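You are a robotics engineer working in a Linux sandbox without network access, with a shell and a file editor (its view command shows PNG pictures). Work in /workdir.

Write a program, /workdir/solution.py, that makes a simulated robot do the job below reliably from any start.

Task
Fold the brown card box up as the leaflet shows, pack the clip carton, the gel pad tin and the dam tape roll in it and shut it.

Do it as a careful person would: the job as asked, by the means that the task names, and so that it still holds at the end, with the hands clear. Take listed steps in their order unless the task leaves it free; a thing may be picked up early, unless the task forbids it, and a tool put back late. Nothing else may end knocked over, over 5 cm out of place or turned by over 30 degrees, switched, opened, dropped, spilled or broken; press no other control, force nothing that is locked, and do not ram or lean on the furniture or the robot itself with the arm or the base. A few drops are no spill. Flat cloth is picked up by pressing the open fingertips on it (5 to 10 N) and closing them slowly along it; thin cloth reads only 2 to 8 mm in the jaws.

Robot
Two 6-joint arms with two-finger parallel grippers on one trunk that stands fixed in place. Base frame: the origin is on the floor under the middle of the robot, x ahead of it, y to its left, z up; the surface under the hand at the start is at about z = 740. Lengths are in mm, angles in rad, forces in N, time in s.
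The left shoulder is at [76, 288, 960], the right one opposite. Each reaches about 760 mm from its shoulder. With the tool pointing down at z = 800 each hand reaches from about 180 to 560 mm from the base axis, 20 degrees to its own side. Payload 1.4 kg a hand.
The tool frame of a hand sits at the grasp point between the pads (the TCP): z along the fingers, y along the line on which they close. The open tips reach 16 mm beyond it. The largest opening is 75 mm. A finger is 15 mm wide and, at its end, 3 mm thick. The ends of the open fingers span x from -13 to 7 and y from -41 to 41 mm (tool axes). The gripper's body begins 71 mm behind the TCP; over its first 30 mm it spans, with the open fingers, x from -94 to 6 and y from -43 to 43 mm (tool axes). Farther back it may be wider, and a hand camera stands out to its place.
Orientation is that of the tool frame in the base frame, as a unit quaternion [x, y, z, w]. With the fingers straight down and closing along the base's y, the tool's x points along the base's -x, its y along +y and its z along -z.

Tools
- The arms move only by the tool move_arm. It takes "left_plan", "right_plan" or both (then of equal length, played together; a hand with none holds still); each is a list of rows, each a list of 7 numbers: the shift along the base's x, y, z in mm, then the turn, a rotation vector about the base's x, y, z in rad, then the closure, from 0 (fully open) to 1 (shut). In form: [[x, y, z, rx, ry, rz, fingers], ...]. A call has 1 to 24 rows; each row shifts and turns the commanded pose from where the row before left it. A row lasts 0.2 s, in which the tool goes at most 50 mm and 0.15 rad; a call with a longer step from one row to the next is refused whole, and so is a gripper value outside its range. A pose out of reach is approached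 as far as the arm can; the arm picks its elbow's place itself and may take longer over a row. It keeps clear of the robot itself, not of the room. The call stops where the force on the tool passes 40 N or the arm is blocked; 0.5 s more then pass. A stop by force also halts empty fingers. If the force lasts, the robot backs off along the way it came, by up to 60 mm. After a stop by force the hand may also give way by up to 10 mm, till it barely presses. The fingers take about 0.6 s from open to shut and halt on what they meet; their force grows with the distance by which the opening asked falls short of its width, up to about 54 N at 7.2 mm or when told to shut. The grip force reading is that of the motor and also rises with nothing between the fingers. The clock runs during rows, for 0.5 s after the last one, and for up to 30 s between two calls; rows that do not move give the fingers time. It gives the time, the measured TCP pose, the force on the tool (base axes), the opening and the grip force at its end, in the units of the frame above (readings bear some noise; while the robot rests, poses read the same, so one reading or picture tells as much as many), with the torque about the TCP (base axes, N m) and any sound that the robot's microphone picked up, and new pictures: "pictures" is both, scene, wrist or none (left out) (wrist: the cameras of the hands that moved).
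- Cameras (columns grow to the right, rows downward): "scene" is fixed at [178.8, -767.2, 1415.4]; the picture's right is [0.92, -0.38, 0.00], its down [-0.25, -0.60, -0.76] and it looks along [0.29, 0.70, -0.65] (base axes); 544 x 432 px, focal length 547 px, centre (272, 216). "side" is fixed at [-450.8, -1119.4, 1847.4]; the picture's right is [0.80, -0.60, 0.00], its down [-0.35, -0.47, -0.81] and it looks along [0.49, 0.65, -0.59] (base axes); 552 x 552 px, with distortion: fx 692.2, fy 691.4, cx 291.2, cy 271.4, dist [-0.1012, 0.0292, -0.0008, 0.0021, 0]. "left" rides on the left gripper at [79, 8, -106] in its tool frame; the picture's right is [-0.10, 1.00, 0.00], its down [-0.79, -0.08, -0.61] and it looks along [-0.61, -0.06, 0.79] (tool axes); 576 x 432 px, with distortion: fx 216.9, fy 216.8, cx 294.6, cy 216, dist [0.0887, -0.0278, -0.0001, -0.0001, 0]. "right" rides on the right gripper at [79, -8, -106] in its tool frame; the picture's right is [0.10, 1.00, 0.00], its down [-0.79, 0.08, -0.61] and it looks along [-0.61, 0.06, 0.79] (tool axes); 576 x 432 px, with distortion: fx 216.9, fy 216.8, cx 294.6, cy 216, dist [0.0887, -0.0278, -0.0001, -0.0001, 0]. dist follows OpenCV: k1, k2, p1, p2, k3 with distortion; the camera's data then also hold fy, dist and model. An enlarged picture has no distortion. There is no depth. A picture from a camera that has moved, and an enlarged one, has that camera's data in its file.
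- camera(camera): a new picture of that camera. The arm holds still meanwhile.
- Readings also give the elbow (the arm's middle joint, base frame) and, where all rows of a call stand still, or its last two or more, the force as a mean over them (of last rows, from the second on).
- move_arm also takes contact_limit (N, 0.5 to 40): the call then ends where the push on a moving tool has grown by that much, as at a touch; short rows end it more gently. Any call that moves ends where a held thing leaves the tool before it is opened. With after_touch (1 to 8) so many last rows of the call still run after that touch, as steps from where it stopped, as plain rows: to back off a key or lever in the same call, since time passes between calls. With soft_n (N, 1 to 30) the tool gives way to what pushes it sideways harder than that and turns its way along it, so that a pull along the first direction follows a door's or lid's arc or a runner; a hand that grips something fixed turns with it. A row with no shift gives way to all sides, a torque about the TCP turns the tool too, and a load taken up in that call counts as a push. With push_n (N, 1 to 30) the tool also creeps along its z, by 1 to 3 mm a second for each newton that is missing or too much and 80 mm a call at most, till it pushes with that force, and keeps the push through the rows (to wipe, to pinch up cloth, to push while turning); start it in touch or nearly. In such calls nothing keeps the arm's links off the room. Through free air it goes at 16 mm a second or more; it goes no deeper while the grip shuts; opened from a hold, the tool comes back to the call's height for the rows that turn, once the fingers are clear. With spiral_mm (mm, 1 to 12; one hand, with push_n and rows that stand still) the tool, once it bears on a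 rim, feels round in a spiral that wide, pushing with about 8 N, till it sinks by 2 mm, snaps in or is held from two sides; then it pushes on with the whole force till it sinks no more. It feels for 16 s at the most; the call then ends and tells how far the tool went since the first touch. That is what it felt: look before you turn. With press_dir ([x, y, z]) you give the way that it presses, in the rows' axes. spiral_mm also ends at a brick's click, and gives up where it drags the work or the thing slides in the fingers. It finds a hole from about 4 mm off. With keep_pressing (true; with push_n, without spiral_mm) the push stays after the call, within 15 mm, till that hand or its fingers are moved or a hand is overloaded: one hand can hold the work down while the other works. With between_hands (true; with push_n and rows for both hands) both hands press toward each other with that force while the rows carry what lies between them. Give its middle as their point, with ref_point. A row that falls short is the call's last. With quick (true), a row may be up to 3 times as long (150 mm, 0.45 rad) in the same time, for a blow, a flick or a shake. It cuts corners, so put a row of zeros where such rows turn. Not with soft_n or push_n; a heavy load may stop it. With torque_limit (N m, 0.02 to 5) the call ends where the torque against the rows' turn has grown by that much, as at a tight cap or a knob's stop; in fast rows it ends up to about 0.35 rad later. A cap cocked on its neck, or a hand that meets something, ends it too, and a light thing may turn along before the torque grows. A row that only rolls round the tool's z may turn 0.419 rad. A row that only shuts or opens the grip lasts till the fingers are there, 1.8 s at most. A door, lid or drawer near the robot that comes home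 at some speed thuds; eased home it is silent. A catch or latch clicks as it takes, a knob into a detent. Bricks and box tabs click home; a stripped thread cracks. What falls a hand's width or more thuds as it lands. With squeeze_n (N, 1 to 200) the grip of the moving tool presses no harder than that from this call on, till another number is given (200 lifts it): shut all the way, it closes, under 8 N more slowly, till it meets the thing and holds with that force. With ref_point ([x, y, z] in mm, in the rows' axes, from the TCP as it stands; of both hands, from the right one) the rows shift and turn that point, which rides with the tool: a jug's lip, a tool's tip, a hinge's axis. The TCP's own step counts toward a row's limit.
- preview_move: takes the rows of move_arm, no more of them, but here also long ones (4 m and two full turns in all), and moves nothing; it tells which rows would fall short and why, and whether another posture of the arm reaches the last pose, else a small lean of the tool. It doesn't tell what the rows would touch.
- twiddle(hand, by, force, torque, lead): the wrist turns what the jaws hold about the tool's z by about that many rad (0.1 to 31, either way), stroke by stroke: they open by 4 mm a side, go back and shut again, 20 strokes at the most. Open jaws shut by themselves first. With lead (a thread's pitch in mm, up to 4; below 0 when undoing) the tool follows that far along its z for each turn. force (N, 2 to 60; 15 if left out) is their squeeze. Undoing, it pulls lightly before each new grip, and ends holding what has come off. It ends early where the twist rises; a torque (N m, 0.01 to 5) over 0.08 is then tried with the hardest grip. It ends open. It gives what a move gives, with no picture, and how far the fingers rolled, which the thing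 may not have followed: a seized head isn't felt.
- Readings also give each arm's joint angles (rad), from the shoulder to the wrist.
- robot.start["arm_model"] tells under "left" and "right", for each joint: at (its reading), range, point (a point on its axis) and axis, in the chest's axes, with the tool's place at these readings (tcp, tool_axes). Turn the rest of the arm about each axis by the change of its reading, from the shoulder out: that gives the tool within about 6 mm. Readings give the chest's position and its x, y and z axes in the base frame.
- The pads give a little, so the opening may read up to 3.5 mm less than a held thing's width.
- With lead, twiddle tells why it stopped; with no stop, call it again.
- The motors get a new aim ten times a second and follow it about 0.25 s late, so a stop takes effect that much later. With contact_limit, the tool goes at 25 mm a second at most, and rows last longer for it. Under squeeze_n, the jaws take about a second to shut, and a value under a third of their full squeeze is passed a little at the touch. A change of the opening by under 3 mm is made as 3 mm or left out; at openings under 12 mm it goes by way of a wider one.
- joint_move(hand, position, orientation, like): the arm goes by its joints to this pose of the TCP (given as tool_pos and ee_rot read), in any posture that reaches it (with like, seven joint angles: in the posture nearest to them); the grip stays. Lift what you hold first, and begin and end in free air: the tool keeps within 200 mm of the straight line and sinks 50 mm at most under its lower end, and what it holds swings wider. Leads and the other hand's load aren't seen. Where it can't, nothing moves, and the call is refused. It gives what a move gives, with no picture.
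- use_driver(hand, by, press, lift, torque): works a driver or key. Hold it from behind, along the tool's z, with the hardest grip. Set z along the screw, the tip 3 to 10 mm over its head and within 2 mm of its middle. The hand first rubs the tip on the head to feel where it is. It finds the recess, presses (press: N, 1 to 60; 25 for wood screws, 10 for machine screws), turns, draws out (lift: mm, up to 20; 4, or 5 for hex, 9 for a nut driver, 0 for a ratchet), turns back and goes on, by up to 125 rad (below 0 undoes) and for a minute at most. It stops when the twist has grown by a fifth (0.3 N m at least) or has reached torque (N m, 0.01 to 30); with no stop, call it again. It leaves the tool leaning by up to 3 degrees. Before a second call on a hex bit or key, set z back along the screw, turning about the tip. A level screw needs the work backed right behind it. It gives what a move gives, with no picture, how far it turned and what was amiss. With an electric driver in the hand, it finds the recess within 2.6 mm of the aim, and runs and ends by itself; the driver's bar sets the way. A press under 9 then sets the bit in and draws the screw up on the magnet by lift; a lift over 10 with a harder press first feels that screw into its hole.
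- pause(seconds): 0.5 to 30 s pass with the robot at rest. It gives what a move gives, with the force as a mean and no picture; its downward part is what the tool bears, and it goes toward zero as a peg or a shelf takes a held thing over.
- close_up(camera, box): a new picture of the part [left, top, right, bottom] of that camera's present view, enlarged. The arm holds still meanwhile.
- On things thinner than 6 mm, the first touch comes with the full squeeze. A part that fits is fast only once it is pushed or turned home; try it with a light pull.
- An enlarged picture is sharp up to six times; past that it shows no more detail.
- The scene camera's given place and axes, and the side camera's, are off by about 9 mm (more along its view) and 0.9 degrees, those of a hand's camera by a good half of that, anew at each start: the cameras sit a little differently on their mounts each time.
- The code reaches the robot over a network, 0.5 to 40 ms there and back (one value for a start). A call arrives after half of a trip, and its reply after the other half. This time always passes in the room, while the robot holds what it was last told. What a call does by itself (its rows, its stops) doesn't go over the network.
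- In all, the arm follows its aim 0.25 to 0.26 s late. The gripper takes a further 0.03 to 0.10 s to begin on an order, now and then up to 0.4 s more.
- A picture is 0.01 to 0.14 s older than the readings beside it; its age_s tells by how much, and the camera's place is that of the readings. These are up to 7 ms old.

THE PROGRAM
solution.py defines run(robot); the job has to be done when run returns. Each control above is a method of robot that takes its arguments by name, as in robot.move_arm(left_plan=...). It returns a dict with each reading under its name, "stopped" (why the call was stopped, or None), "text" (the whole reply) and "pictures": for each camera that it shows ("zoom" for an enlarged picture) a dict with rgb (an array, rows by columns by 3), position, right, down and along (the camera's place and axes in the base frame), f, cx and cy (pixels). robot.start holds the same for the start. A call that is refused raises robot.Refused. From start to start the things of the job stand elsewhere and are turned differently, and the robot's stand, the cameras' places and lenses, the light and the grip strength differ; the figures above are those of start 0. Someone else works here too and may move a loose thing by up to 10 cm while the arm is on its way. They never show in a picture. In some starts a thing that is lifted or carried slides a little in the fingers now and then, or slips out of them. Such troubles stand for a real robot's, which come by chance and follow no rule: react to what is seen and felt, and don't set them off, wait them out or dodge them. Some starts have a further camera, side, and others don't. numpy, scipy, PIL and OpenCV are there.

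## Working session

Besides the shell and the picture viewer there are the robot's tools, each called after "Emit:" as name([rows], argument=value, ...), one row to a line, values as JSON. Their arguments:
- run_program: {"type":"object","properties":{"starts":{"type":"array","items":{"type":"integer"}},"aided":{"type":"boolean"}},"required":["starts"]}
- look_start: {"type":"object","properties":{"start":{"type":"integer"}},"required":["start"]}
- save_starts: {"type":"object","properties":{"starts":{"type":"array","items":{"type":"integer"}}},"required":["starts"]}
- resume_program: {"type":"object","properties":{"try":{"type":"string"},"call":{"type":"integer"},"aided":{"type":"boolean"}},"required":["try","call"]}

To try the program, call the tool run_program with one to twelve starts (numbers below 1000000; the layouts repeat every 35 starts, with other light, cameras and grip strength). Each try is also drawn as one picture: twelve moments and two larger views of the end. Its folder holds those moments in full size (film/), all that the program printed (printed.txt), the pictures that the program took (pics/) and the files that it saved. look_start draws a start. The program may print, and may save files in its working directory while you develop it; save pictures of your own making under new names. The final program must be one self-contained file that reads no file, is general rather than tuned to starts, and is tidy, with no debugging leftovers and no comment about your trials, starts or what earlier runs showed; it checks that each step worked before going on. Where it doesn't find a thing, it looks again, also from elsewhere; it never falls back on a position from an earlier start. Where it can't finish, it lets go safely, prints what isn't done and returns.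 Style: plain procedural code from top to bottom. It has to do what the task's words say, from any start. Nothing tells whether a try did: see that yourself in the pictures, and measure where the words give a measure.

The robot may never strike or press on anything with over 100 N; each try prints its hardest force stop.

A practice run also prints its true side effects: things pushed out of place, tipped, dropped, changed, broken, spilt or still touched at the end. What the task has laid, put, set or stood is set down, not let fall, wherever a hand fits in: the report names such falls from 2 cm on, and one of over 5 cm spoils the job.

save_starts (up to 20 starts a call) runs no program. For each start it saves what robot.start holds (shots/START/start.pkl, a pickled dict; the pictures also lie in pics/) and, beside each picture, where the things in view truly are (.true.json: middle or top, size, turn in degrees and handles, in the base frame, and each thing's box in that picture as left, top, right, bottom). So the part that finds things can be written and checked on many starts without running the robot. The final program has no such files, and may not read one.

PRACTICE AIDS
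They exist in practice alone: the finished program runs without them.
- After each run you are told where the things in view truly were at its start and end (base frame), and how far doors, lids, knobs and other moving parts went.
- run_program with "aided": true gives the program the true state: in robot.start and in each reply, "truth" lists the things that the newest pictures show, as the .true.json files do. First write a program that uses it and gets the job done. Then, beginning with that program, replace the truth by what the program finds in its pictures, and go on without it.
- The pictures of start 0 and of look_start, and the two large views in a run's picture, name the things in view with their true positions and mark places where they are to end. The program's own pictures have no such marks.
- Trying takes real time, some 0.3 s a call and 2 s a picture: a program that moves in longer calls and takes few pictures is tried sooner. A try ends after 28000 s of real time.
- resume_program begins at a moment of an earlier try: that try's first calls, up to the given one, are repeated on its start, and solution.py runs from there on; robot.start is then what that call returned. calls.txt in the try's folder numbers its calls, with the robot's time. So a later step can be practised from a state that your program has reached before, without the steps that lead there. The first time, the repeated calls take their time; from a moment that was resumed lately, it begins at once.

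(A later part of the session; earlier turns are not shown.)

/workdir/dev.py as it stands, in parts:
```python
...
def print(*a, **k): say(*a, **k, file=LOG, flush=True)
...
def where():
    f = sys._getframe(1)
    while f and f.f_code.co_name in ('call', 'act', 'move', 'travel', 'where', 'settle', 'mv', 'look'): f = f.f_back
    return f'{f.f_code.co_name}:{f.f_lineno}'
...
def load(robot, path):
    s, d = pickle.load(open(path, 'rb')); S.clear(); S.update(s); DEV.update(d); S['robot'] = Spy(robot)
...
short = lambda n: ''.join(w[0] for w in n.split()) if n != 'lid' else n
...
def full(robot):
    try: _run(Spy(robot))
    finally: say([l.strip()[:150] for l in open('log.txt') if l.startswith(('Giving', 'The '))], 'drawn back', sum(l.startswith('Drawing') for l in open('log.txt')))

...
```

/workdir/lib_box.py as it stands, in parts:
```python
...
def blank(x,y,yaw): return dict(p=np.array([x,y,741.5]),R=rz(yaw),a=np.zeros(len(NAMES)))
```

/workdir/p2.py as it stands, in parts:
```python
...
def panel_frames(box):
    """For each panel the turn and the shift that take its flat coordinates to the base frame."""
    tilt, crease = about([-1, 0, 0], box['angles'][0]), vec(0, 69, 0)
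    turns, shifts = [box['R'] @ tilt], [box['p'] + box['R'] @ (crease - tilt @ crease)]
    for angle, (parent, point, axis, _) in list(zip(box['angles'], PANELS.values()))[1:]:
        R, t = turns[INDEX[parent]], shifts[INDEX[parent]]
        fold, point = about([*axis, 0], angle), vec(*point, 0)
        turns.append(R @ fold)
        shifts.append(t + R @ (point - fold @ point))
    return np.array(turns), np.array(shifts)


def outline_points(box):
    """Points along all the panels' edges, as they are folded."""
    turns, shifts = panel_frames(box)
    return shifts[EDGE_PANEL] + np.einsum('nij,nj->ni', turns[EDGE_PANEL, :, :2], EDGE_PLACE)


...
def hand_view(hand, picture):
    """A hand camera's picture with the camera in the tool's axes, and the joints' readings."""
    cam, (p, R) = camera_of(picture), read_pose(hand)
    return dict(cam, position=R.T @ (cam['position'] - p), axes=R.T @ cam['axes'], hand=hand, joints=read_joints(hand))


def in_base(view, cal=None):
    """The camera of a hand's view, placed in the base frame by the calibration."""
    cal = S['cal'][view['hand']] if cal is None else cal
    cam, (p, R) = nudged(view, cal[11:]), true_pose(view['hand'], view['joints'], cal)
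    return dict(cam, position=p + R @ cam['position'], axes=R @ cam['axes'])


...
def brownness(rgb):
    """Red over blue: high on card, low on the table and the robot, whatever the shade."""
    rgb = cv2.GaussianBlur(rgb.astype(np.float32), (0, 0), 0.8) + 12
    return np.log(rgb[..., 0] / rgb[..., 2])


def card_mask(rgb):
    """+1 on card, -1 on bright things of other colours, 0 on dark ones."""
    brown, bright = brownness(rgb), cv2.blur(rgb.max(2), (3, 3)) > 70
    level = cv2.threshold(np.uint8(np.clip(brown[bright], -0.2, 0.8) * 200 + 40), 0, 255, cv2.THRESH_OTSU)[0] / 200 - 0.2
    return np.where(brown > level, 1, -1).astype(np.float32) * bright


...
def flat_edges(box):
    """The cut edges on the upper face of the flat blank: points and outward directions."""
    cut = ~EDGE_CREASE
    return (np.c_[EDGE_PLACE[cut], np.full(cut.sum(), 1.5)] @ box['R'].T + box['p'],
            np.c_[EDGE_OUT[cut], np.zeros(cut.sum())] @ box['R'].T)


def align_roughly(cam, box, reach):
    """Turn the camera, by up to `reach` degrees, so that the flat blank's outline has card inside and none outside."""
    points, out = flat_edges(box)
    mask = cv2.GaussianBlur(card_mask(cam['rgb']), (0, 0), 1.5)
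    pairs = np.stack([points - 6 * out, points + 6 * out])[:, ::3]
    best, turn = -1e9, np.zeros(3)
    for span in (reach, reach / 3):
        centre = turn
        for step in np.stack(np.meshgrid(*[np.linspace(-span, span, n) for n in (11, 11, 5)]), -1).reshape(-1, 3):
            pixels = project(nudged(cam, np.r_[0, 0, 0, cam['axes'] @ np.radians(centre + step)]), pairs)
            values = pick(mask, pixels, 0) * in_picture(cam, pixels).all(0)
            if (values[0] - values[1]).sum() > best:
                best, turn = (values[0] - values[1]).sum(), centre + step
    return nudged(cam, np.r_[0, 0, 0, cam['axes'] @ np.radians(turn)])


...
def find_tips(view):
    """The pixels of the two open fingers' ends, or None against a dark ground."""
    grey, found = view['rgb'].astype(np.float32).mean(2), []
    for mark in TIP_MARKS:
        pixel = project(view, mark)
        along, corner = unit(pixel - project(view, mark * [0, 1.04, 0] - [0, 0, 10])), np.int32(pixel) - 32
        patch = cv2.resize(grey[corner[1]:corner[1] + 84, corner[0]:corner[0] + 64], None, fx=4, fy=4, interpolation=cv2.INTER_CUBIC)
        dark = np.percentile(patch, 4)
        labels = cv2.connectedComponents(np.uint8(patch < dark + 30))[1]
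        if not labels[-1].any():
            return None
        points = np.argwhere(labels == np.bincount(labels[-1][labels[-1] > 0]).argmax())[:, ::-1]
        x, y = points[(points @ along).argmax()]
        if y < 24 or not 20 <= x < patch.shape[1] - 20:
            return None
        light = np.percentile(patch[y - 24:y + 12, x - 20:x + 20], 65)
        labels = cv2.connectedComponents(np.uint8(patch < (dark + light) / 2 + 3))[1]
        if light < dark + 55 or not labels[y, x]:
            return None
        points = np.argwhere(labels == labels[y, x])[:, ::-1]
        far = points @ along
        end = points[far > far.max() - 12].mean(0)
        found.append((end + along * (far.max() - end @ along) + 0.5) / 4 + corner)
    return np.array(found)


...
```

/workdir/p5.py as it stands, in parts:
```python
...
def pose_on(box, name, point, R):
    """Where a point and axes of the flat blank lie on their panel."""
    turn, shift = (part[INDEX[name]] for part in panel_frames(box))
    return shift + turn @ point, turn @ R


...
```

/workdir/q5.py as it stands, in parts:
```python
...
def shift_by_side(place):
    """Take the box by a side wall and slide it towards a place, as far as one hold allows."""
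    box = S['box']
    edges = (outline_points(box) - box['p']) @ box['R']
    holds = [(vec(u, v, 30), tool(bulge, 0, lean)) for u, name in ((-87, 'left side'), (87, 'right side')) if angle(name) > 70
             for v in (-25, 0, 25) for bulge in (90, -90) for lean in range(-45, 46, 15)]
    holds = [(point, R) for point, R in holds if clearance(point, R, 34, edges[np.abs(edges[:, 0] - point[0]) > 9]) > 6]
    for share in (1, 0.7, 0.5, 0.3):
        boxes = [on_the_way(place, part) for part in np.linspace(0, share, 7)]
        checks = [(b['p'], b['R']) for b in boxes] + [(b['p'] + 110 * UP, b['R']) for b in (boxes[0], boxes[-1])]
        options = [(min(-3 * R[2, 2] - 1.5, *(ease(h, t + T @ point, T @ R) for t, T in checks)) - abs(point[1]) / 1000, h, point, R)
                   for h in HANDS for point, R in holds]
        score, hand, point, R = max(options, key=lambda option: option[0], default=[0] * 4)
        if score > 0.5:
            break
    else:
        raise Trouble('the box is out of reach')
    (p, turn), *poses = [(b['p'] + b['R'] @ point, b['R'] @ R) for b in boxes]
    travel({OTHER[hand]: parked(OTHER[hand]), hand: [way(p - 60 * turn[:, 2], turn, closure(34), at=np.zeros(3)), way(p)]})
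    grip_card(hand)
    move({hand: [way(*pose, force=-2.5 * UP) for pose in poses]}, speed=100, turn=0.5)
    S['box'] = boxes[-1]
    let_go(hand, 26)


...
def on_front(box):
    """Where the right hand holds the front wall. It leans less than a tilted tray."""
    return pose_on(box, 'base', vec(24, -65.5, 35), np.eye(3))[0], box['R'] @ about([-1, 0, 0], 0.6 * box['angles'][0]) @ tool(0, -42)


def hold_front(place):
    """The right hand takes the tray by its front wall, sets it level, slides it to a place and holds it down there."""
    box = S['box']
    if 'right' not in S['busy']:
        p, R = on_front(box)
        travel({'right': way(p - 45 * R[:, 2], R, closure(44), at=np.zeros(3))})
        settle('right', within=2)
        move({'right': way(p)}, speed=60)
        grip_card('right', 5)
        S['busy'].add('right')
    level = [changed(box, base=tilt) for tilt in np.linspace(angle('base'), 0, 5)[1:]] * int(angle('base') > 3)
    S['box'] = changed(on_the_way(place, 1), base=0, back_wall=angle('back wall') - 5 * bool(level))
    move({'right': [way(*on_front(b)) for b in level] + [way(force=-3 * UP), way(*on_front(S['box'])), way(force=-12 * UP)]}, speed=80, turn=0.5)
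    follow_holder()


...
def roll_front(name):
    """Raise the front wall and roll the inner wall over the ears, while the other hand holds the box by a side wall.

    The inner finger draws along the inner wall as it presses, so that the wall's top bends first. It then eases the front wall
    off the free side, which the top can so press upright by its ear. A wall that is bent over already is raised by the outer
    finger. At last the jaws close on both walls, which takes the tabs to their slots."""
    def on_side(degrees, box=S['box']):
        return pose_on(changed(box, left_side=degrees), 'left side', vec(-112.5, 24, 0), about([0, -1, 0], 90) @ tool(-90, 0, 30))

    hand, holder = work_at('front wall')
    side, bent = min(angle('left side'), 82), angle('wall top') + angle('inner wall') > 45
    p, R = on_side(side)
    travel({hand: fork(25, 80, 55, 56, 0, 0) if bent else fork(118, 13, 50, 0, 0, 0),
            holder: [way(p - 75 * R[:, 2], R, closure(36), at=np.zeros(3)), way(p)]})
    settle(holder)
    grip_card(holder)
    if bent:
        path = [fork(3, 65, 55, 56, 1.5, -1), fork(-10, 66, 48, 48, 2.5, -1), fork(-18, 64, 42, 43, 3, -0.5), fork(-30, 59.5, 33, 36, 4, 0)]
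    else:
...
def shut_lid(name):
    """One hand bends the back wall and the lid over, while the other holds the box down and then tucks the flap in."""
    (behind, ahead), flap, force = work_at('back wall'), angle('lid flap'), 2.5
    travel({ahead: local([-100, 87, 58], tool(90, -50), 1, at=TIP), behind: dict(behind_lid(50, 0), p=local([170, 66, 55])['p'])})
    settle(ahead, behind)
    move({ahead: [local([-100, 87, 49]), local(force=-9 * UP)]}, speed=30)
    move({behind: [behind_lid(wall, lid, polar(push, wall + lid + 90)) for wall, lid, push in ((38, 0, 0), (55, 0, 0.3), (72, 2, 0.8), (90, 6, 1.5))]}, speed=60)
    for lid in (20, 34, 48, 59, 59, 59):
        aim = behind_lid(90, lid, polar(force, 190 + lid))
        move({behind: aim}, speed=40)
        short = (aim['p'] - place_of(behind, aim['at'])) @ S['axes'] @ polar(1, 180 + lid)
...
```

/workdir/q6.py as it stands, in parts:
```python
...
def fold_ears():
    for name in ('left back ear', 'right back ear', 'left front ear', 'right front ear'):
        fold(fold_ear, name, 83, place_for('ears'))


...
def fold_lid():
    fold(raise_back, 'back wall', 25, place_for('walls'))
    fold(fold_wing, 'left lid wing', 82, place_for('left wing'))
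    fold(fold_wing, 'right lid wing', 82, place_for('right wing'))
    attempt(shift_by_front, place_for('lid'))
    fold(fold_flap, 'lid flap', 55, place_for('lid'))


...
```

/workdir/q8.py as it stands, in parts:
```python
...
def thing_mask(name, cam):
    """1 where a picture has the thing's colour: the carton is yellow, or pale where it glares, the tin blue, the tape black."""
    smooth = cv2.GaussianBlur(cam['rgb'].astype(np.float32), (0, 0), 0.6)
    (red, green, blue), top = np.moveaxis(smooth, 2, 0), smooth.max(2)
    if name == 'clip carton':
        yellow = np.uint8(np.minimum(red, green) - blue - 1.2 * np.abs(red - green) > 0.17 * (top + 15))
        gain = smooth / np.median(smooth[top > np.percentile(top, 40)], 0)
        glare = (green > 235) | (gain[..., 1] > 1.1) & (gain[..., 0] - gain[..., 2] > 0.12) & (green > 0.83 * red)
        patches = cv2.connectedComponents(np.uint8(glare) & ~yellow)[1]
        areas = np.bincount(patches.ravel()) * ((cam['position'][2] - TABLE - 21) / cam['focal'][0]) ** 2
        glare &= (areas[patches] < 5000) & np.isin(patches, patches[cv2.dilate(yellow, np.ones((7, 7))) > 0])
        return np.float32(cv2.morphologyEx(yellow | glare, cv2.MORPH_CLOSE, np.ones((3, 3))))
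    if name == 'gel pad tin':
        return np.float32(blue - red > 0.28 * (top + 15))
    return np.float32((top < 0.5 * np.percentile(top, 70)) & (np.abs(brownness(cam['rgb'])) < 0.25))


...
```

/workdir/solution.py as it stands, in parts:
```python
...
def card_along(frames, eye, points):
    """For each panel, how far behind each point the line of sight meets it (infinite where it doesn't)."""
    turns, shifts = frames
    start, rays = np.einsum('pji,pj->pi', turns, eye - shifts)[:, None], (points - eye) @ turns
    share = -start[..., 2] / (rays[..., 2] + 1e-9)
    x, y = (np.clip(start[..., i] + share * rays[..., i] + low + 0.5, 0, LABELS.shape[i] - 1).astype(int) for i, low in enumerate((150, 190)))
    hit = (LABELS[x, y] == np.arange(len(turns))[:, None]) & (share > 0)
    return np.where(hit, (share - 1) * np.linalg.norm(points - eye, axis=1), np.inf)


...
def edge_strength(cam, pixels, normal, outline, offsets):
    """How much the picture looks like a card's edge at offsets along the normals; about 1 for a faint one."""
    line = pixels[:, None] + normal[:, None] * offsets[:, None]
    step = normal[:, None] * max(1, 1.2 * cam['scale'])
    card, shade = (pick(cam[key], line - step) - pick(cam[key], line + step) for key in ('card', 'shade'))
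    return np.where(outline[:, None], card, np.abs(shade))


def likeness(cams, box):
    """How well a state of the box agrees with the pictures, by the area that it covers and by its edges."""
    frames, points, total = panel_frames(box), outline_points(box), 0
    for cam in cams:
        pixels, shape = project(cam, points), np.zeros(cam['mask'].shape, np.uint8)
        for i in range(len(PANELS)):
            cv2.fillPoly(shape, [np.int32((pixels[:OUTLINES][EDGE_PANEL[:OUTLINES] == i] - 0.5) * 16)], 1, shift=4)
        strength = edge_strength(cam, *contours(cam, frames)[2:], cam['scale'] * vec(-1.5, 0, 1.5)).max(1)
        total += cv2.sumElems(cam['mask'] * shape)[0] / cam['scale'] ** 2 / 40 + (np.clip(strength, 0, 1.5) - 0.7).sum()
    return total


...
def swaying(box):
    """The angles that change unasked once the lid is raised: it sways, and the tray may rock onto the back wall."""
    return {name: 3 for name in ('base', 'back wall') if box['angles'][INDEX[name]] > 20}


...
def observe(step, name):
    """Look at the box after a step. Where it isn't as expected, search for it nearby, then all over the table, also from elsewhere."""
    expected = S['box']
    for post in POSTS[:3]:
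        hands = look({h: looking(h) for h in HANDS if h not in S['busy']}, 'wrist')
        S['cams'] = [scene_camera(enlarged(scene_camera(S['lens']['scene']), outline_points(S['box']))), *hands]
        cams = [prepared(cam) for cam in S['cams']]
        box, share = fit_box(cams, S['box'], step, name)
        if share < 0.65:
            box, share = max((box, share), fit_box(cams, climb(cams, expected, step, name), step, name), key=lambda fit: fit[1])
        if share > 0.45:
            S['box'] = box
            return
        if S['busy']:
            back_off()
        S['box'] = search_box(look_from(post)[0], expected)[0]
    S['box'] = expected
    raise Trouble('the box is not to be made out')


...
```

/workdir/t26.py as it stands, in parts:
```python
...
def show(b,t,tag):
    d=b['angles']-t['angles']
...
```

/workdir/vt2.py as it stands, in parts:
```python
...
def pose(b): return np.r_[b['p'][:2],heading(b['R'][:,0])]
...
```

```bash
mkdir -p /workdir/old && cd /workdir && cp q?.py old/ && cat > q1.py <<'E'
"""Fold the flat card box up, pack the clip carton, the gel pad tin and the dam tape roll in it, and shut it.

The arms are soft and read their own places badly, so the program first calibrates both hands and all cameras on the
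outline of the flat blank. It then folds one panel after the other in the leaflet's order, each well past its angle
because card springs back. After every step a model of the box is fitted to new pictures, and a step that did not take
is done again. The job itself stands at the end of the file.

Lengths are in mm, forces in N, joint angles and rotation vectors in rad, and all other angles in degrees.
A pose is a place p with a matrix R of axes, in the base frame unless said otherwise.
"""
import cv2
import numpy as np
from scipy.ndimage import map_coordinates
from scipy.optimize import least_squares
from scipy.spatial.transform import Rotation

HANDS = ('left', 'right')
SIDE = {'left': 1, 'right': -1}
OTHER = {'left': 'right', 'right': 'left'}
TABLE = 740.0
UP = np.array([0, 0, 1.0])
DOWN = np.diag([-1.0, 1, -1])  # tool axes with the fingers straight down
TIP = np.array([0, 0, 16.0])  # between the fingertips, in the tool's axes
S = {}  # all that the program knows; `begin` lists it


class Trouble(Exception):
    """A step can't be done or didn't work."""


# ---------------------------------------------------------------- geometry

def vec(*v):
    return np.array(v, float)


def unit(v):
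    return np.asarray(v, float) / np.linalg.norm(v)


def rot(v):
    return cv2.Rodrigues(np.asarray(v, float))[0]


def about(axis, degrees):
    return rot(np.radians(degrees) * np.asarray(axis, float))


def rotvec(R):
    return Rotation.from_matrix(R).as_rotvec()


def wrap(degrees):
    return (degrees + 180) % 360 - 180


def heading(v):
    return np.degrees(np.arctan2(v[1], v[0]))


def frame(z, y):
    """Tool axes with the fingers along z, closing along y as nearly as can be."""
    z = unit(z)
    x = unit(np.cross(y, z))
    return np.column_stack([x, np.cross(z, x), z])


def best_of(options, default=None):
    """Of some options, each a tuple that begins with its mark, the one with the highest."""
    return max(options, key=lambda option: option[0], default=default)


# ---------------------------------------------------------------- the arms' kinematics

FLANGE = np.array([[0, 0, 1.0], [0, 1, 0], [-1, 0, 0]])
LOW = vec(-2.6, -1.536, 0.035, -1.536, -1.536, -2.059)  # the joints' ranges
HIGH = vec(2.6, 2.059, 3.054, 1.536, 1.536, 2.059)
WEIGHTS = vec(0, 14.4, 9.6, 4.5, 3.5, 7.4)  # of the link after each joint
FLEX = vec(0.6, 0.6, 1.1, 8, 14, 8) / 1000  # rad per N m that a joint gives way unseen by its reading


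def foot(hand):
    return vec(60, 300 * SIDE[hand], 960)


def forward(hand, q):
    """The TCP's place and axes for joint angles q, with a point and the axis of each joint."""
    R = rot([0, 0, q[0]])
    p = foot(hand)
    points, axes = [p], [UP]
    p = p + 20 * R[:, 0]
    for bend, link in ((q[1], [0, 0, 264]), (q[2] - np.pi / 2, [245, 0, 60]), (q[3], [74, 0, 0])):
        points.append(p)
        axes.append(R[:, 1])
        R = R @ rot([0, bend, 0])
        p = p + R @ link
    R = R @ rot([0, 0, q[4]])
    points += [p, p]
    axes += [R[:, 2], R[:, 0]]
    R = R @ rot([q[5], 0, 0]) @ FLANGE
    return p + 166.3 * R[:, 2] + 44 * R[:, 0], R, np.array(points), np.array(axes)


def inverse(hand, p, R):
    """Joint angles for a pose of the TCP, or None beyond the arm's length."""
    wrist = p - 166.3 * R[:, 2] - 44 * R[:, 0] - foot(hand)
    swing = np.arctan2(wrist[1], wrist[0])
    M = rot([0, 0, -swing]) @ R @ FLANGE.T
    pitch = np.arctan2(-M[2, 0], M[0, 0])
    out = np.hypot(wrist[0], wrist[1]) - 20 - 74 * np.cos(pitch)
    up = wrist[2] + 74 * np.sin(pitch)
    span, upper, fore = np.hypot(out, up), 264, 252.24
    if not 30 < span < upper + fore - 0.5:
        return None
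    a = np.arctan2(up, out) + np.arccos((upper ** 2 + span ** 2 - fore ** 2) / (2 * upper * span))
    b = np.arctan2(up - upper * np.sin(a), out - upper * np.cos(a)) - np.arctan2(60, 245)
    yaw, roll = np.arcsin(np.clip(M[1, 0], -1, 1)), np.arctan2(-M[1, 2], M[1, 1])
    return vec(swing, np.pi / 2 - a, a - b, pitch + b, yaw, roll)


def torques(hand, q, force, at):
    """The joints' torques (N m) from the arm's weight, and those that press with a force at the tool's point `at`."""
    p, R, points, axes = forward(hand, q)
    middles = np.vstack([points[0], (points[1:4] + points[2:5]) / 2, points[4] + 20 * R[:, 2], p + R @ [-30, 0, -100]])
    moments = np.cumsum((WEIGHTS[:, None] * middles)[::-1], 0)[::-1] - np.cumsum(WEIGHTS[::-1])[::-1, None] * points
    weight = axes[:, 1] * moments[:, 0] - axes[:, 0] * moments[:, 1]
    return weight / 1000, np.cross(axes, p + R @ at - points) @ force / 1000


def mount(hand, cal):
    """The turn and the shift by which the arm's foot is off its given place."""
    tilt = rot([cal[9], cal[10] - 0.013, 0])
    return tilt, foot(hand) + cal[6:9] - tilt @ foot(hand)


def joints_for(hand, p, R):
    """The joint readings at which the TCP truly has this pose."""
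    tilt, shift = mount(hand, S['cal'][hand])
    q = inverse(hand, tilt.T @ (p - shift), tilt.T @ R)
    return None if q is None else q - S['cal'][hand][:6] - FLEX * torques(hand, q, np.zeros(3), TIP)[0]


def margin(hand, p, R):
    """How far (rad) a pose of the TCP keeps from the joints' ends and from the stretched arm."""
    q = joints_for(hand, p, R)
    return -1.0 if q is None else min((q - LOW).min(), (HIGH - q).min(), q[2] - 0.5)


def read_pose(hand):
    reply = S['reply']
    return np.array(reply[hand + '_tool_pos'], float), Rotation.from_quat(reply[hand + '_ee_rot']).as_matrix()


def read_joints(hand):
    """The joint readings, reckoned from the pose where that can be done, as the pose reads finer."""
    a, s = S['reply'][hand + '_joint angles'], SIDE[hand]
    q = inverse(hand, *read_pose(hand))
    return vec(-s * a[0], a[1], a[3], a[4], s * (a[5] - np.pi / 2), -s * a[6]) if q is None else q


def read_width(hand):
    return S['reply'][hand + '_width']


def true_pose(hand, q=None, cal=None, force=np.zeros(3), at=TIP):
    """Where the TCP truly is at the joint readings q."""
    cal = S['cal'][hand] if cal is None else cal
    q = (read_joints(hand) if q is None else q) + cal[:6]
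    weight, press = torques(hand, q, force, at)
    p, R = forward(hand, q + FLEX * (weight - press / 2))[:2]
    tilt, shift = mount(hand, cal)
    return tilt @ p + shift, tilt @ R


def place_of(hand, at=TIP):
    """Where the tool's point `at` truly is now."""
    p, R = true_pose(hand, force=S['arm'][hand]['force'], at=S['arm'][hand]['at'])
    return p + R @ at


# ---------------------------------------------------------------- motion

STIFF = vec(80, 80, 80, 10, 10, 10)  # of the joints, N m per rad
LAG = np.array([[-5, -17, -19, -15, -13, -10], [6, 19, 13, 13, 14, 12]]) / 1000  # how far they trail, either way


def call(control, **arguments):
    """Use one of the robot's controls, counting the clicks that are heard."""
    reply = getattr(S['robot'], control)(**arguments)
    S['clicks'] += reply['text'].count('click')
    return reply


def act(control, **arguments):
    """Use a control that gives the arms' readings, and keep them."""
    S['reply'] = call(control, **arguments)
    return S['reply']


def way(p=None, R=None, grip=None, force=None, at=None, seconds=0):
    """A way point: the tool's point `at` goes to p and presses with `force`. What is left out stays as it is."""
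    return dict(p=p, R=R, grip=grip, force=force, at=at, seconds=seconds)


def adopt(hand):
    """Take the arm's present pose as its aim."""
    arm = S['arm'][hand]
    arm['sent'] = read_pose(hand)
    arm['p'], arm['R'] = true_pose(hand)
    arm['force'], arm['sense'] = np.zeros(3), np.zeros(6)


def resync(hand):
    """Make sure of what the arm is commanded to, after a call that fell short. The hand must be in free air."""
    p, R = read_pose(hand)
    try:
        act('joint_move', hand=hand, position=p.tolist(), orientation=Rotation.from_matrix(R).as_quat().tolist())
    except S['robot'].Refused as refusal:
        print(f'The {hand} arm stays as it is: {refusal}')
    adopt(hand)
    S['arm'][hand].update(sent=(p, R), lag=LAG)


def sample(ways, speed, turn):
    """Cut way points into states 0.2 s apart, as many for each hand."""
    now = {h: {k: S['arm'][h][k] for k in ('p', 'R', 'grip', 'force', 'at')} for h in ways}
    path = {h: [] for h in ways}
    for i in range(max(map(len, ways.values()))):
        legs, seconds = {}, 0.2
        for h in ways:
            w = ways[h][i] if i < len(ways[h]) else way()
            a = now[h]
            b = {k: a[k] if w[k] is None else np.asarray(w[k], float) for k in ('R', 'grip', 'force', 'at')}
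            first = a['p'] + a['R'] @ b['at']
            last = first if w['p'] is None else np.asarray(w['p'], float)
            b['p'] = last - b['R'] @ b['at']
            twist = rotvec(b['R'] @ a['R'].T)
            changes = (last - first) / speed, (b['p'] - a['p']) / 200, twist / turn, (b['force'] - a['force']) / 30
            seconds = max(seconds, w['seconds'], *map(np.linalg.norm, changes))
            legs[h], now[h] = (a, b, first, last, twist), b
        count = int(np.ceil(seconds * 5 - 1e-6))
        for h, (a, b, first, last, twist) in legs.items():
            for u in np.arange(1, count + 1) / count:
                R = rot(twist * u) @ a['R']
                path[h].append(dict(p=first + (last - first) * u - R @ b['at'], R=R, at=b['at'],
                                    grip=float(a['grip'] + (b['grip'] - a['grip']) * u),
                                    force=a['force'] + (b['force'] - a['force']) * u))
    return path


def friction(hand, q):
    """By what factor each joint's friction exceeds its usual value: the shoulder's grows with its load."""
    return vec(1, 0.28 + abs(torques(hand, q, np.zeros(3), TIP)[0][1]) / 10, 1, 1, 1, 1)


def aims(hand, path):
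    """Poses to command so that the soft arm follows the path: friction and the wanted force are fed forward."""
    arm = S['arm'][hand]
    before, sense, lag, out = joints_for(hand, arm['p'], arm['R']), arm['sense'], arm['lag'], []
    for state in path:
        q = joints_for(hand, state['p'], state['R'])
        if q is None or (q < LOW - 0.12).any() or (q > HIGH + 0.12).any():
            raise Trouble(f'the {hand} hand does not reach {np.round(state["p"])}')
        step, before = q - (q if before is None else before), q
        sense, lag = np.clip(sense + step / 0.002, -1, 1), LAG + (lag - LAG) * np.exp(-np.abs(step) / 0.25)
        trail = (lag[0] + (lag[1] - lag[0]) * (sense + 1) / 2) * friction(hand, q)
        press = torques(hand, q, state['force'], state['at'])[1] * (FLEX / 2 + 1 / STIFF)
        out.append(dict(state, sense=sense, lag=lag, sent=forward(hand, np.clip(q + trail + press, LOW, HIGH))[:2]))
    return out


def rows_for(plan, hold):
    """The rows of move_arm, by hand, that command a plan and then stand still for `hold` rows."""
    sent, rows = {h: S['arm'][h]['sent'] for h in plan}, []
    for states in zip(*plan.values()):
        states = dict(zip(plan, states))
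        poses = {h: states[h]['sent'] for h in plan}
        step = {h: np.r_[p - sent[h][0], rotvec(R @ sent[h][1].T)] for h, (p, R) in poses.items()}
        parts = int(max(max(np.linalg.norm(d[:3]) / 49, np.linalg.norm(d[3:]) / 0.148) for d in step.values())) + 1
        rows += [{h: [*map(float, step[h] / parts), states[h]['grip']] for h in plan}] * parts
        sent = poses
    return rows + [{h: [0.0] * 6 + [plan[h][-1]['grip']] for h in plan}] * hold


def move(ways, speed=200, turn=0.65, hold=2, slipping=0, pictures=None, **options):
    """Run way points, given by hand, at `speed` mm and `turn` rad a second at most.

    Any stop is a trouble, but where card is meant to slip out of the fingers the move goes on `slipping` times."""
    ways = {h: w if isinstance(w, list) else [w] for h, w in ways.items()}
    plan = {h: aims(h, path) for h, path in sample(ways, speed, turn).items()}
    rows = rows_for(plan, hold)
    for i in range(0, len(rows), 24):
        if pictures and i + 24 >= len(rows):
            options['pictures'] = pictures
        reply = act('move_arm', **{h + '_plan': [row[h] for row in rows[i:i + 24]] for h in plan}, **options)
        if reply['stopped'] or 'short by' in reply['text']:
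            kept = {h: way(a['p'] + a['R'] @ a['at'], a['R'], force=a['force']) for h, a in S['arm'].items()}
            for h in HANDS if reply['stopped'] else plan:
                adopt(h)
            for h in plan:
                S['arm'][h]['grip'] = rows[i][h][6]
            if slipping and 'left the tool' in str(reply['stopped']):
                return move(kept | ways, speed=speed, turn=turn, hold=hold, slipping=slipping - 1, **options)
            raise Trouble(f'a move was cut short ({reply["stopped"] or "out of reach"})')
    for h in plan:
        S['arm'][h].update(plan[h][-1])


def settle(*hands, within=1.0):
    """Bring hands that touch nothing nearer to their aims, learning how far each joint trails here."""
    for _ in range(4):
        off = []
        for h in hands:
            arm, q = S['arm'][h], read_joints(h)
            trail = np.clip((inverse(h, *arm['sent']) - q) / friction(h, q), LAG - 0.015, LAG + 0.015)
            arm['lag'] = np.where([arm['sense'] < -0.9, arm['sense'] > 0.9], trail, arm['lag'])
            if np.linalg.norm(place_of(h) - arm['p'] - arm['R'] @ TIP) > within:
                miss = joints_for(h, arm['p'], arm['R']) - q
                arm['sense'] = np.where(np.abs(miss) > vec(1, 1, 1, 2, 2, 8) / 1000, np.sign(miss), arm['sense'])
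                off.append(h)
        if not off:
            break
        move({h: way() for h in off})

E
cat > q2.py <<'E'

# ---------------------------------------------------------------- the model of the box

def mirrored(outline):
    return [(-x, y) for x, y in outline[::-1]]


def whole(half):
    return half + mirrored(half)


def blank_panels():
    """Each panel's parent, a point and the axis of its crease, and its outline when flat (x right, y to the lid)."""
    panels = {
        'base': (None, None, None, whole([(86.5, -69), (86.5, 69)])),
        'front wall': ('base', (0, -69), (-1, 0), whole([(88, -118), (88, -69)])),
        'wall top': ('front wall', (0, -118), (-1, 0), whole([(84.3, -125), (84.3, -118)])),
        'inner wall': ('wall top', (0, -125), (-1, 0),
                       whole([(31, -172.2), (31, -175.2), (65, -175.2), (65, -172.2), (81, -172.2), (81, -125)])),
        'back wall': ('base', (0, 69), (1, 0), whole([(86.7, 69), (86.7, 118.3)])),
        'lid': ('back wall', (0, 118.3), (1, 0), whole([(82, 118.3), (82, 246.2)])),
        'lid flap': ('lid', (0, 246.2), (1, 0), whole([(77, 246.2), (65.5, 288)]))}
    side = [(86.5, -66.8), (136, -66.8), (136, 66.8), (86.5, 66.8)]
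    front_ear = [(90, -65.6), (90, -125.5), (124.5, -125.5), (134, -105.5), (134, -65.6)]
    back_ear = [(90, 65.7), (134, 65.7), (134, 102.5), (124.5, 123), (90, 123)]
    wing = [(82, 125.5), (89, 127), (99, 133), (108, 144), (117, 159), (123.5, 170.5), (123.5, 225), (82, 240.9)]
    for s, name, laid in ((1, 'right', list), (-1, 'left', mirrored)):
        panels[name + ' side'] = ('base', (86.5 * s, 0), (0, -s), laid(side))
        panels[name + ' front ear'] = (name + ' side', (0, -65.6), (-1, 0), laid(front_ear))
        panels[name + ' back ear'] = (name + ' side', (0, 65.7), (1, 0), laid(back_ear))
        panels[name + ' lid wing'] = ('lid', (82 * s, 0), (0, -s), laid(wing))
    return panels


def encloses(outline, x, y):
    outline = np.asarray(outline, float)
    inside = np.zeros(np.shape(x), bool)
    for (x0, y0), (x1, y1) in zip(outline, np.roll(outline, -1, 0)):
        if y0 != y1:
            inside ^= ((y0 > y) != (y1 > y)) & (x < x0 + (y - y0) * (x1 - x0) / (y1 - y0))
    return inside


def edge_points():
    """Points along the panels' edges, then the slots': panel, place, outward direction, and whether on a crease."""
    slot = [(29.3, -65.2), (29.3, -60.3), (66, -60.3), (66, -65.2)]
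    rows = []
    for i, outline in [*enumerate(p[3] for p in PANELS.values()), (0, slot), (0, mirrored(slot))]:
        outline = np.array(outline, float)
        for a, b in zip(outline, np.roll(outline, -1, 0)):
            count, along = int(np.linalg.norm(b - a) / 4), unit(b - a)
            rows += [[i, *(a + (b - a) * (k + 0.5) / count), along[1], -along[0]] for k in range(count)]
    rows = np.array(rows)
    beyond = (rows[:, 1:3] + 0.4 * rows[:, 3:5]).T
    crease = np.any([encloses(p[3], *beyond) & (rows[:, 0] != i) for i, p in enumerate(PANELS.values())], 0)
    return rows[:, 0].astype(int), rows[:, 1:3], rows[:, 3:5], crease


def label_map():
    """The panel at each millimetre of the flat blank, or -1."""
    x, y = np.meshgrid(np.arange(-150, 151), np.arange(-190, 301), indexing='ij')
    return sum((i + 1) * encloses(panel[3], x + 0.01, y + 0.01) for i, panel in enumerate(PANELS.values())) - 1


PANELS = blank_panels()
INDEX = {name: i for i, name in enumerate(PANELS)}
EDGE_PANEL, EDGE_PLACE, EDGE_OUT, EDGE_CREASE = edge_points()
OUTLINES = np.flatnonzero(EDGE_PANEL == len(PANELS) - 1).max() + 1  # so many edge points come before the slots'
LABELS = label_map()
HALF = 1.3  # of the card's thickness


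def flat_box(x, y, yaw):
    """A state of the box: its base's pose and an angle for each panel. The base's own angle is its backward tilt."""
    return dict(p=vec(x, y, TABLE + 1.5), R=about(UP, yaw), angles=np.zeros(len(PANELS)))


def place_of_box(box):
    return vec(*box['p'][:2], heading(box['R'][:, 0]))


def panel_frames(box):
    """For each panel the turn and the shift that take its flat coordinates to the base frame."""
    tilt, crease = about([-1, 0, 0], box['angles'][0]), vec(0, 69, 0)
    turns, shifts = [box['R'] @ tilt], [box['p'] + box['R'] @ (crease - tilt @ crease)]
    for degrees, (parent, point, axis, _) in list(zip(box['angles'], PANELS.values()))[1:]:
        R, t = turns[INDEX[parent]], shifts[INDEX[parent]]
        bend, point = about([*axis, 0], degrees), vec(*point, 0)
        turns.append(R @ bend)
        shifts.append(t + R @ (point - bend @ point))
    return np.array(turns), np.array(shifts)


def changed(box, **angles):
    """A state of the box with other angles for some panels."""
    new = dict(box, angles=box['angles'].copy())
    for name, degrees in angles.items():
        new['angles'][INDEX[name.replace('_', ' ')]] = degrees
    return new


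def angle(name):
    return S['box']['angles'][INDEX[name]]


def pose_on(box, name, point, R):
    """Where a point and axes of the flat blank lie on their panel."""
    turn, shift = (part[INDEX[name]] for part in panel_frames(box))
    return shift + turn @ point, turn @ R


def outline_points(box):
    """Points along all the panels' edges, as they are folded."""
    turns, shifts = panel_frames(box)
    return shifts[EDGE_PANEL] + np.einsum('nij,nj->ni', turns[EDGE_PANEL, :, :2], EDGE_PLACE)


# ---------------------------------------------------------------- cameras

def project(cam, points):
    d = (np.asarray(points, float) - cam['position']) @ cam['axes']
    depth = np.maximum(d[..., 2], 1e-3)
    x, y = np.clip(d[..., 0] / depth, -1.9, 1.9), np.clip(d[..., 1] / depth, -1.9, 1.9)
    k1, k2, p1, p2, k3 = cam['dist']
    r2 = np.minimum(x * x + y * y, cam['r2'])
    scale = 1 + k1 * r2 + k2 * r2 ** 2 + k3 * r2 ** 3
    x, y = x * scale + 2 * p1 * x * y + p2 * (r2 + 2 * x * x), y * scale + p1 * (r2 + 2 * y * y) + 2 * p2 * x * y
    return np.stack([x, y], -1) * cam['focal'] + cam['centre']


def camera_of(picture):
    axes = Rotation.from_matrix(np.column_stack([picture['right'], picture['down'], picture['along']])).as_matrix()
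    height, width = picture['rgb'].shape[:2]
    return dict(rgb=picture['rgb'], position=np.array(picture['position'], float), axes=axes, size=vec(width, height),
                focal=vec(picture['f'], picture.get('fy') or picture['f']), centre=vec(picture['cx'], picture['cy']),
                dist=np.zeros(5) if picture.get('dist') is None else picture['dist'],
                r2=1.1 * (width ** 2 + height ** 2) / (2 * picture['f']) ** 2)


def nudged(cam, change):
    return dict(cam, position=cam['position'] + change[:3], axes=rot(change[3:6]) @ cam['axes'])


def hand_view(hand, picture):
    """A hand camera's picture with the camera in the tool's axes, and the joints' readings."""
    cam, (p, R) = camera_of(picture), read_pose(hand)
    return dict(cam, position=R.T @ (cam['position'] - p), axes=R.T @ cam['axes'], hand=hand, joints=read_joints(hand))


def in_base(view, cal=None):
    """The camera of a hand's view, placed in the base frame by the calibration."""
    cal = S['cal'][view['hand']] if cal is None else cal
    cam, (p, R) = nudged(view, cal[11:]), true_pose(view['hand'], view['joints'], cal)
    return dict(cam, position=p + R @ cam['position'], axes=R @ cam['axes'])


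def pick(image, pixels, order=1):
    return map_coordinates(image, [pixels[..., 1] - 0.5, pixels[..., 0] - 0.5], order=order, mode='nearest')


def in_picture(cam, pixels, border=4):
    return ((pixels > border) & (pixels < cam['size'] - border)).all(-1)


def brownness(rgb):
    """Red over blue: high on card, low on the table and the robot, whatever the shade."""
    rgb = cv2.GaussianBlur(rgb.astype(np.float32), (0, 0), 0.8) + 12
    return np.log(rgb[..., 0] / rgb[..., 2])


def card_mask(rgb):
    """+1 on card, -1 on bright things of other colours, 0 on dark ones."""
    brown, bright = brownness(rgb), cv2.blur(rgb.max(2), (3, 3)) > 70
    level = cv2.threshold(np.uint8(np.clip(brown[bright], -0.2, 0.8) * 200 + 40), 0, 255, cv2.THRESH_OTSU)[0]
    return np.where(brown > level / 200 - 0.2, 1, -1).astype(np.float32) * bright


def top_view(cam, image, z, step):
    """An image of the camera laid onto the plane at height z, rows along x and columns along y, and what is in view."""
    x, y = np.meshgrid(np.arange(0, 950, step), np.arange(-700, 700, step), indexing='ij')
    pixels = project(cam, np.stack([x, y, np.full(x.shape, z)], -1))
    uv = np.float32(pixels - 0.5)
    return cv2.remap(image, uv[..., 0], uv[..., 1], cv2.INTER_LINEAR), in_picture(cam, pixels, 1)


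def peaks(strength, offsets, nearness):
    """For each row of edge strengths, the offset of its best peak, and the strengths before, on and after that."""
    k = np.clip((strength * np.exp(-0.5 * (offsets / nearness) ** 2)).argmax(1), 1, len(offsets) - 2)
    a, b, c = (strength[np.arange(len(k)), k + i] for i in (-1, 0, 1))
    return offsets[k] + np.clip(0.25 * (a - c) / np.minimum(a - 2 * b + c, -1e-6), -0.5, 0.5), a, b, c


def search_box(cam, box):
    """The box, found by its outline anywhere on the table, and how well that matches (up to 1)."""
    step, half, eye = 4, 85, cam['position']
    image, seen = top_view(cam, card_mask(cam['rgb']), TABLE + 3, step)
    image = np.pad(image * seen, half)
    best = (-1,)
    for yaw in range(-180, 180, 3):
        shape = np.zeros((2 * half + 1,) * 2, np.uint8)
        for turn, shift, panel in zip(*panel_frames(dict(box, R=about(UP, yaw))), PANELS.values()):
            rays = shift + np.array(panel[3]) @ turn[:, :2].T - eye
            corners = (eye + rays * (TABLE + 3 - eye[2]) / rays[:, 2:] - box['p']) / step + half
            cv2.fillPoly(shape, [np.int32(corners[:, 1::-1] * 16)], 1, shift=4)
        template = np.float32(2.0 * shape - cv2.dilate(shape, np.ones((11, 11))))
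        score = cv2.matchTemplate(image, template, cv2.TM_CCORR) / np.abs(template).sum()
        i, j = np.unravel_index(score.argmax(), score.shape)
        best = max(best, (score[i, j], i * step, j * step - 700, yaw))
    return dict(flat_box(*best[1:]), angles=box['angles']), best[0]


def flat_edges(box):
    """The cut edges on the upper face of the flat blank: points and outward directions."""
    cut = ~EDGE_CREASE
    return (np.c_[EDGE_PLACE[cut], np.full(cut.sum(), 1.5)] @ box['R'].T + box['p'],
            np.c_[EDGE_OUT[cut], np.zeros(cut.sum())] @ box['R'].T)


def align_roughly(cam, box, reach):
    """Turn the camera, by up to `reach` degrees, so that the flat blank's outline has card inside and none outside."""
    points, out = flat_edges(box)
    mask = cv2.GaussianBlur(card_mask(cam['rgb']), (0, 0), 1.5)
    pairs = np.stack([points - 6 * out, points + 6 * out])[:, ::3]
    best, turn = -1e9, np.zeros(3)
    for span in (reach, reach / 3):
        centre = turn
        for step in np.stack(np.meshgrid(*[np.linspace(-span, span, n) for n in (11, 11, 5)]), -1).reshape(-1, 3):
            pixels = project(nudged(cam, np.r_[0, 0, 0, cam['axes'] @ np.radians(centre + step)]), pairs)
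            values = pick(mask, pixels, 0) * in_picture(cam, pixels).all(0)
            if (values[0] - values[1]).sum() > best:
                best, turn = (values[0] - values[1]).sum(), centre + step
    return nudged(cam, np.r_[0, 0, 0, cam['axes'] @ np.radians(turn)])


def align(cam, box, reaches=(14, 8, 5, 3, 3)):
    """Move the camera so that the flat blank's outline lies on the picture's edges. Also tells how many points fit."""
    def misfits(change):
        off = project(nudged(cam, change), points[ok]) - found[ok]
        return np.r_[(off * normal[ok]).sum(1), change / ([30] * 3 + [0.1] * 3)]

    points, out = flat_edges(box)
    rgb = cam['rgb'].astype(np.float32)
    card = cv2.GaussianBlur(rgb[..., 0] - rgb[..., 2], (0, 0), 0.7)
    robot = cv2.dilate(cv2.morphologyEx(np.uint8(rgb.max(2) < 70), cv2.MORPH_OPEN, np.ones((5, 5))), np.ones((7, 7)))
    change, fitting = np.zeros(6), 0
    for reach in reaches:
        now = nudged(cam, change)
        pixels = project(now, points)
        along = project(now, points + np.cross(UP, out)) - pixels
        normal = along[:, ::-1] * [-1, 1] / (np.linalg.norm(along, axis=1)[:, None] + 1e-9)
        offsets = np.arange(-reach - 1, reach + 1.1, 0.5)
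        line = pixels[:, None] + normal[:, None] * offsets[:, None]
        profile = pick(card, line)
        drop = (profile[:, :-4] - profile[:, 4:]) * (1 - pick(robot, line[:, 2:-2], 0))
        offset, before, peak, after = peaks(drop, offsets[2:-2], reach)
        found = pixels + normal * offset[:, None]
        ok = in_picture(cam, pixels) & (peak > 12) & (before > 0) & (after > 0)
        if ok.sum() < 30:
            return cam, 0
        fit = least_squares(misfits, change, loss='cauchy', f_scale=reach / 6, x_scale=[1] * 3 + [0.005] * 3,
                            max_nfev=15)
        change, fitting = fit.x, int((np.abs(fit.fun[:-6]) < 0.7).sum())
    return nudged(cam, change), fitting


# ---------------------------------------------------------------- calibration

# An arm's calibration: its joints' zeros (6), its foot's shift (3) and tilt (2), its camera's shift (3) and turn (3).
CAL_SPREAD = np.r_[[0.008] * 3, [0.04] * 3, [4] * 3, [0.006] * 2, [6] * 3, [0.006] * 3]
TIP_MARKS = np.array([[5.5, -38.65, 14.5], [5.5, 38.65, 14.5]])  # the open fingers' corners that their camera sees


def find_tips(view):
    """The pixels of the two open fingers' ends, or None against a dark ground."""
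    grey, found = view['rgb'].astype(np.float32).mean(2), []
    for mark in TIP_MARKS:
        pixel = project(view, mark)
        along, corner = unit(pixel - project(view, mark * [0, 1.04, 0] - [0, 0, 10])), np.int32(pixel) - 32
        patch = grey[corner[1]:corner[1] + 84, corner[0]:corner[0] + 64]
        patch = cv2.resize(patch, None, fx=4, fy=4, interpolation=cv2.INTER_CUBIC)
        dark = np.percentile(patch, 4)
        labels = cv2.connectedComponents(np.uint8(patch < dark + 30))[1]
        if not labels[-1].any():
            return None
        points = np.argwhere(labels == np.bincount(labels[-1][labels[-1] > 0]).argmax())[:, ::-1]
        x, y = points[(points @ along).argmax()]
        if y < 24 or not 20 <= x < patch.shape[1] - 20:
            return None
        light = np.percentile(patch[y - 24:y + 12, x - 20:x + 20], 65)
        labels = cv2.connectedComponents(np.uint8(patch < (dark + light) / 2 + 3))[1]
        if light < dark + 55 or not labels[y, x]:
            return None
        points = np.argwhere(labels == labels[y, x])[:, ::-1]
        far = points @ along
        end = points[far > far.max() - 12].mean(0)
        found.append((end + along * (far.max() - end @ along) + 0.5) / 4 + corner)
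    return np.array(found)


def calibration_errors(values):
    """Misfits of both arms' calibration and the blank's places to all that the hand cameras have seen."""
    cal, spots = dict(zip(HANDS, values[:34].reshape(2, 17))), values[34:].reshape(-1, 3)
    errors = [cal[h] / CAL_SPREAD for h in HANDS] + [(spots - S['spots']).ravel() / 1000]
    for view, spot, position, axes in S['views']:
        cam, box = in_base(view, cal[view['hand']]), flat_box(*spots[spot])
        ahead = cam['position'] + 150 * cam['axes'][:, 2]
        errors.append((ahead - box['p'] - box['R'] @ (position + 150 * axes[:, 2])) / 0.7)
        errors.append(cv2.Rodrigues(cam['axes'] @ (box['R'] @ axes).T)[0].ravel() / 0.0025)
    for h in HANDS:
        if S['tips'][h]:
            seen = np.median(S['tips'][h], 0)
            errors.append((project(nudged(S['lens'][h], cal[h][11:]), TIP_MARKS) - seen).ravel() / 0.3)
    return np.concatenate(errors)


def recalibrate():
    """Fit both arms' calibration and the blank's places to all views, with less weight on those that disagree."""
    values = np.r_[S['cal']['left'], S['cal']['right'], np.ravel(S['spots'])]
    steps = np.r_[CAL_SPREAD, CAL_SPREAD, np.ones(len(values) - 34)] / 100
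    errors = calibration_errors(values)
    slopes = np.column_stack([calibration_errors(values + step) - errors for step in np.diag(steps)])
    weights = np.ones(len(errors))
    for _ in range(4):
        values = values - steps * np.linalg.lstsq(slopes * weights[:, None], errors * weights, rcond=None)[0]
        errors = calibration_errors(values)
        weights = (1 + (errors / 3) ** 2) ** -0.5
    for h, cal in zip(HANDS, values[:34].reshape(2, 17)):
        arm = S['arm'][h]
        q, S['cal'][h] = joints_for(h, arm['p'], arm['R']), cal
        arm['p'], arm['R'] = true_pose(h, q)
    S['spots'] = list(values[34:].reshape(-1, 3))
    S['box'] = flat_box(*S['spots'][-1])


def learn_from(hand, picture, rough):
    """Fit the flat blank in a hand's picture, and improve the calibration by it. Tells whether the blank fitted."""
    view, box = hand_view(hand, picture), S['box']
    tips = find_tips(view) if S['arm'][hand]['grip'] == 0 else None
    if tips is not None:
        S['tips'][hand].append(tips)
    cam, fitting = align(align_roughly(in_base(view), box, rough), box)
    if fitting < 110:
        return False
    position, axes = box['R'].T @ (cam['position'] - box['p']), box['R'].T @ cam['axes']
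    S['views'].append((dict(view, rgb=None), len(S['spots']) - 1, position, axes))
    recalibrate()
    return True


def viewing_poses(hand, count):
    """Poses of the fingertips from which the hand's camera sees much of the blank, the joints as unlike as can be."""
    s, points = SIDE[hand], flat_edges(S['box'])[0][::4]
    lens, poses = S['lens'][hand], []
    grid = np.meshgrid([310, 390, 470], [-60, 40, 140, 240], [815, 870], [-10, 20, 45], [-25, 5], [-65, -20, 25, 70])
    for x, y, z, lean, pitch, roll in np.stack(grid, -1).reshape(-1, 6):
        R = about([-s, 0, 0], lean) @ about([0, 1, 0], pitch) @ about(UP, roll * s) @ DOWN
        p = vec(x, y * s, z) - R @ TIP
        if margin(hand, p, R) > 0.2 and min((p + R @ [100, 0, -120])[0], (p + R @ [-44, 0, -200])[0]) > 220:
            pixels = project(dict(lens, position=p + R @ lens['position'], axes=R @ lens['axes']), points)
            clear = in_picture(lens, pixels, 10) & (pixels[:, 1] < 190 + 0.6 * np.abs(pixels[:, 0] - 290))
            poses.append((clear.mean(), p + R @ TIP, R, joints_for(hand, p, R)))
    poses = sorted(poses, key=lambda pose: -pose[0])[:max(40, len(poses) // 3)]
    chosen = poses[:1]
    while len(chosen) < count:
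        chosen.append(max(poses, key=lambda pose: min(np.linalg.norm(pose[3] - c[3]) for c in chosen)))
    return [pose[1:3] for pose in chosen]

E
cat > q3.py <<'E'

# ---------------------------------------------------------------- room for the hands

# Balls that cover a hand, from its fingertips to its wrist: middle in the tool's axes, and radius.
BALLS = np.array([[0, 0, 5, 12], [-12, 0, -25, 22], [-30, 0, -52, 33], [-44, 0, -125, 64], [85, 0, -115, 22],
                  [-44, 0, -175, 44]], float)
# Places for the left fingertips from which the table is searched; the right ones stand opposite.
POSTS = (280, 380, 900), (400, 280, 950), (370, 130, 950), (380, 490, 950)


def balls(p, R):
    """The middles of the balls that cover a hand with its TCP at p."""
    return p + BALLS[:, :3] @ R.T


def gap_between(a, b):
    """The gap between two hands, given by their balls."""
    distances = np.linalg.norm(a[..., :, None, :] - b[..., None, :, :], axis=-1)
    return (distances - BALLS[:, 3:] - BALLS[:, 3]).min((-1, -2))


def ease(hand, p, R):
    """Above 0 where a pose of the TCP is in reach and clear of the robot's body, 1 where it is well so."""
    return min(margin(hand, p, R) / 0.3, ((balls(p, R)[:, 0] - BALLS[:, 3]).min() - 150) / 40, 1.0)


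def clearance(p, R, opening, points):
    """About how far the nearest of some points is from the fingers, the body and the camera of a hand."""
    x, y, z = ((points - p) @ R).T
    y, up = np.abs(y), 16 - z
    inside, outside = opening / 2 - y, y - opening / 2 - 3 - 0.22 * up
    finger = np.max([x - 6, (-6 - 0.6 * up - x) * 0.86, -up, up - 87, inside, outside], 0)
    body = np.max([x - 8, -100 - x, y - 46, 78 - up, up - 220], 0)
    camera = np.max([x - 102, -x, y - 22, np.abs(up - 128) - 24], 0)
    return min(finger.min(), body.min(), camera.min())


def tool(bulge=0, out=0, across=0):
    """Tool axes: fingers down, their slanted edges towards the heading `bulge`, the wrist leant along x and along y."""
    return about([0, 1, 0], out) @ about([-1, 0, 0], across) @ about(UP, bulge) @ DOWN


def closure(opening):
    return 1 - opening / 75


def eased(hand, tip, R):
    """A pose of the fingertips, with the fingers tipped away from the shoulder as far as the arm needs to take it."""
    axis = unit(np.cross(tip - foot(hand), UP))
    for degrees in range(0, 45, 3):
        turn = about(axis, degrees) @ R
        if margin(hand, tip - turn @ TIP, turn) > 0.04:
            return tip, turn
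    return tip, R


def between(hand, first, last, parts):
    """Poses of the fingertips on the straight line between two, turned as the joints can follow."""
    a, b = (joints_for(hand, p - R @ TIP, R) for p, R in (first, last))
    if a is None or b is None:
        raise Trouble(f'the {hand} hand does not reach {np.round(last[0])}')
    return [(first[0] + (last[0] - first[0]) * u, true_pose(hand, a + (b - a) * u)[1]) for u in parts]


def travel(ways, **options):
    """Take hands to their first way points over the top of the box, then along the rest."""
    points, legs = outline_points(S['box']), {}
    for h, path in ways.items():
        first, *rest = path if isinstance(path, list) else [path]
        arm = S['arm'][h]
        here, there = arm['p'] + arm['R'] @ TIP, first['p'] + first['R'] @ (TIP - first['at'])
        aside = np.linalg.norm(points[:, None, :2] - np.linspace(here, there, 12)[:, :2], axis=2).min(1)
        top = max((points[:, 2] - np.maximum(aside - 90, 0)).max() + 35, TABLE + 80)
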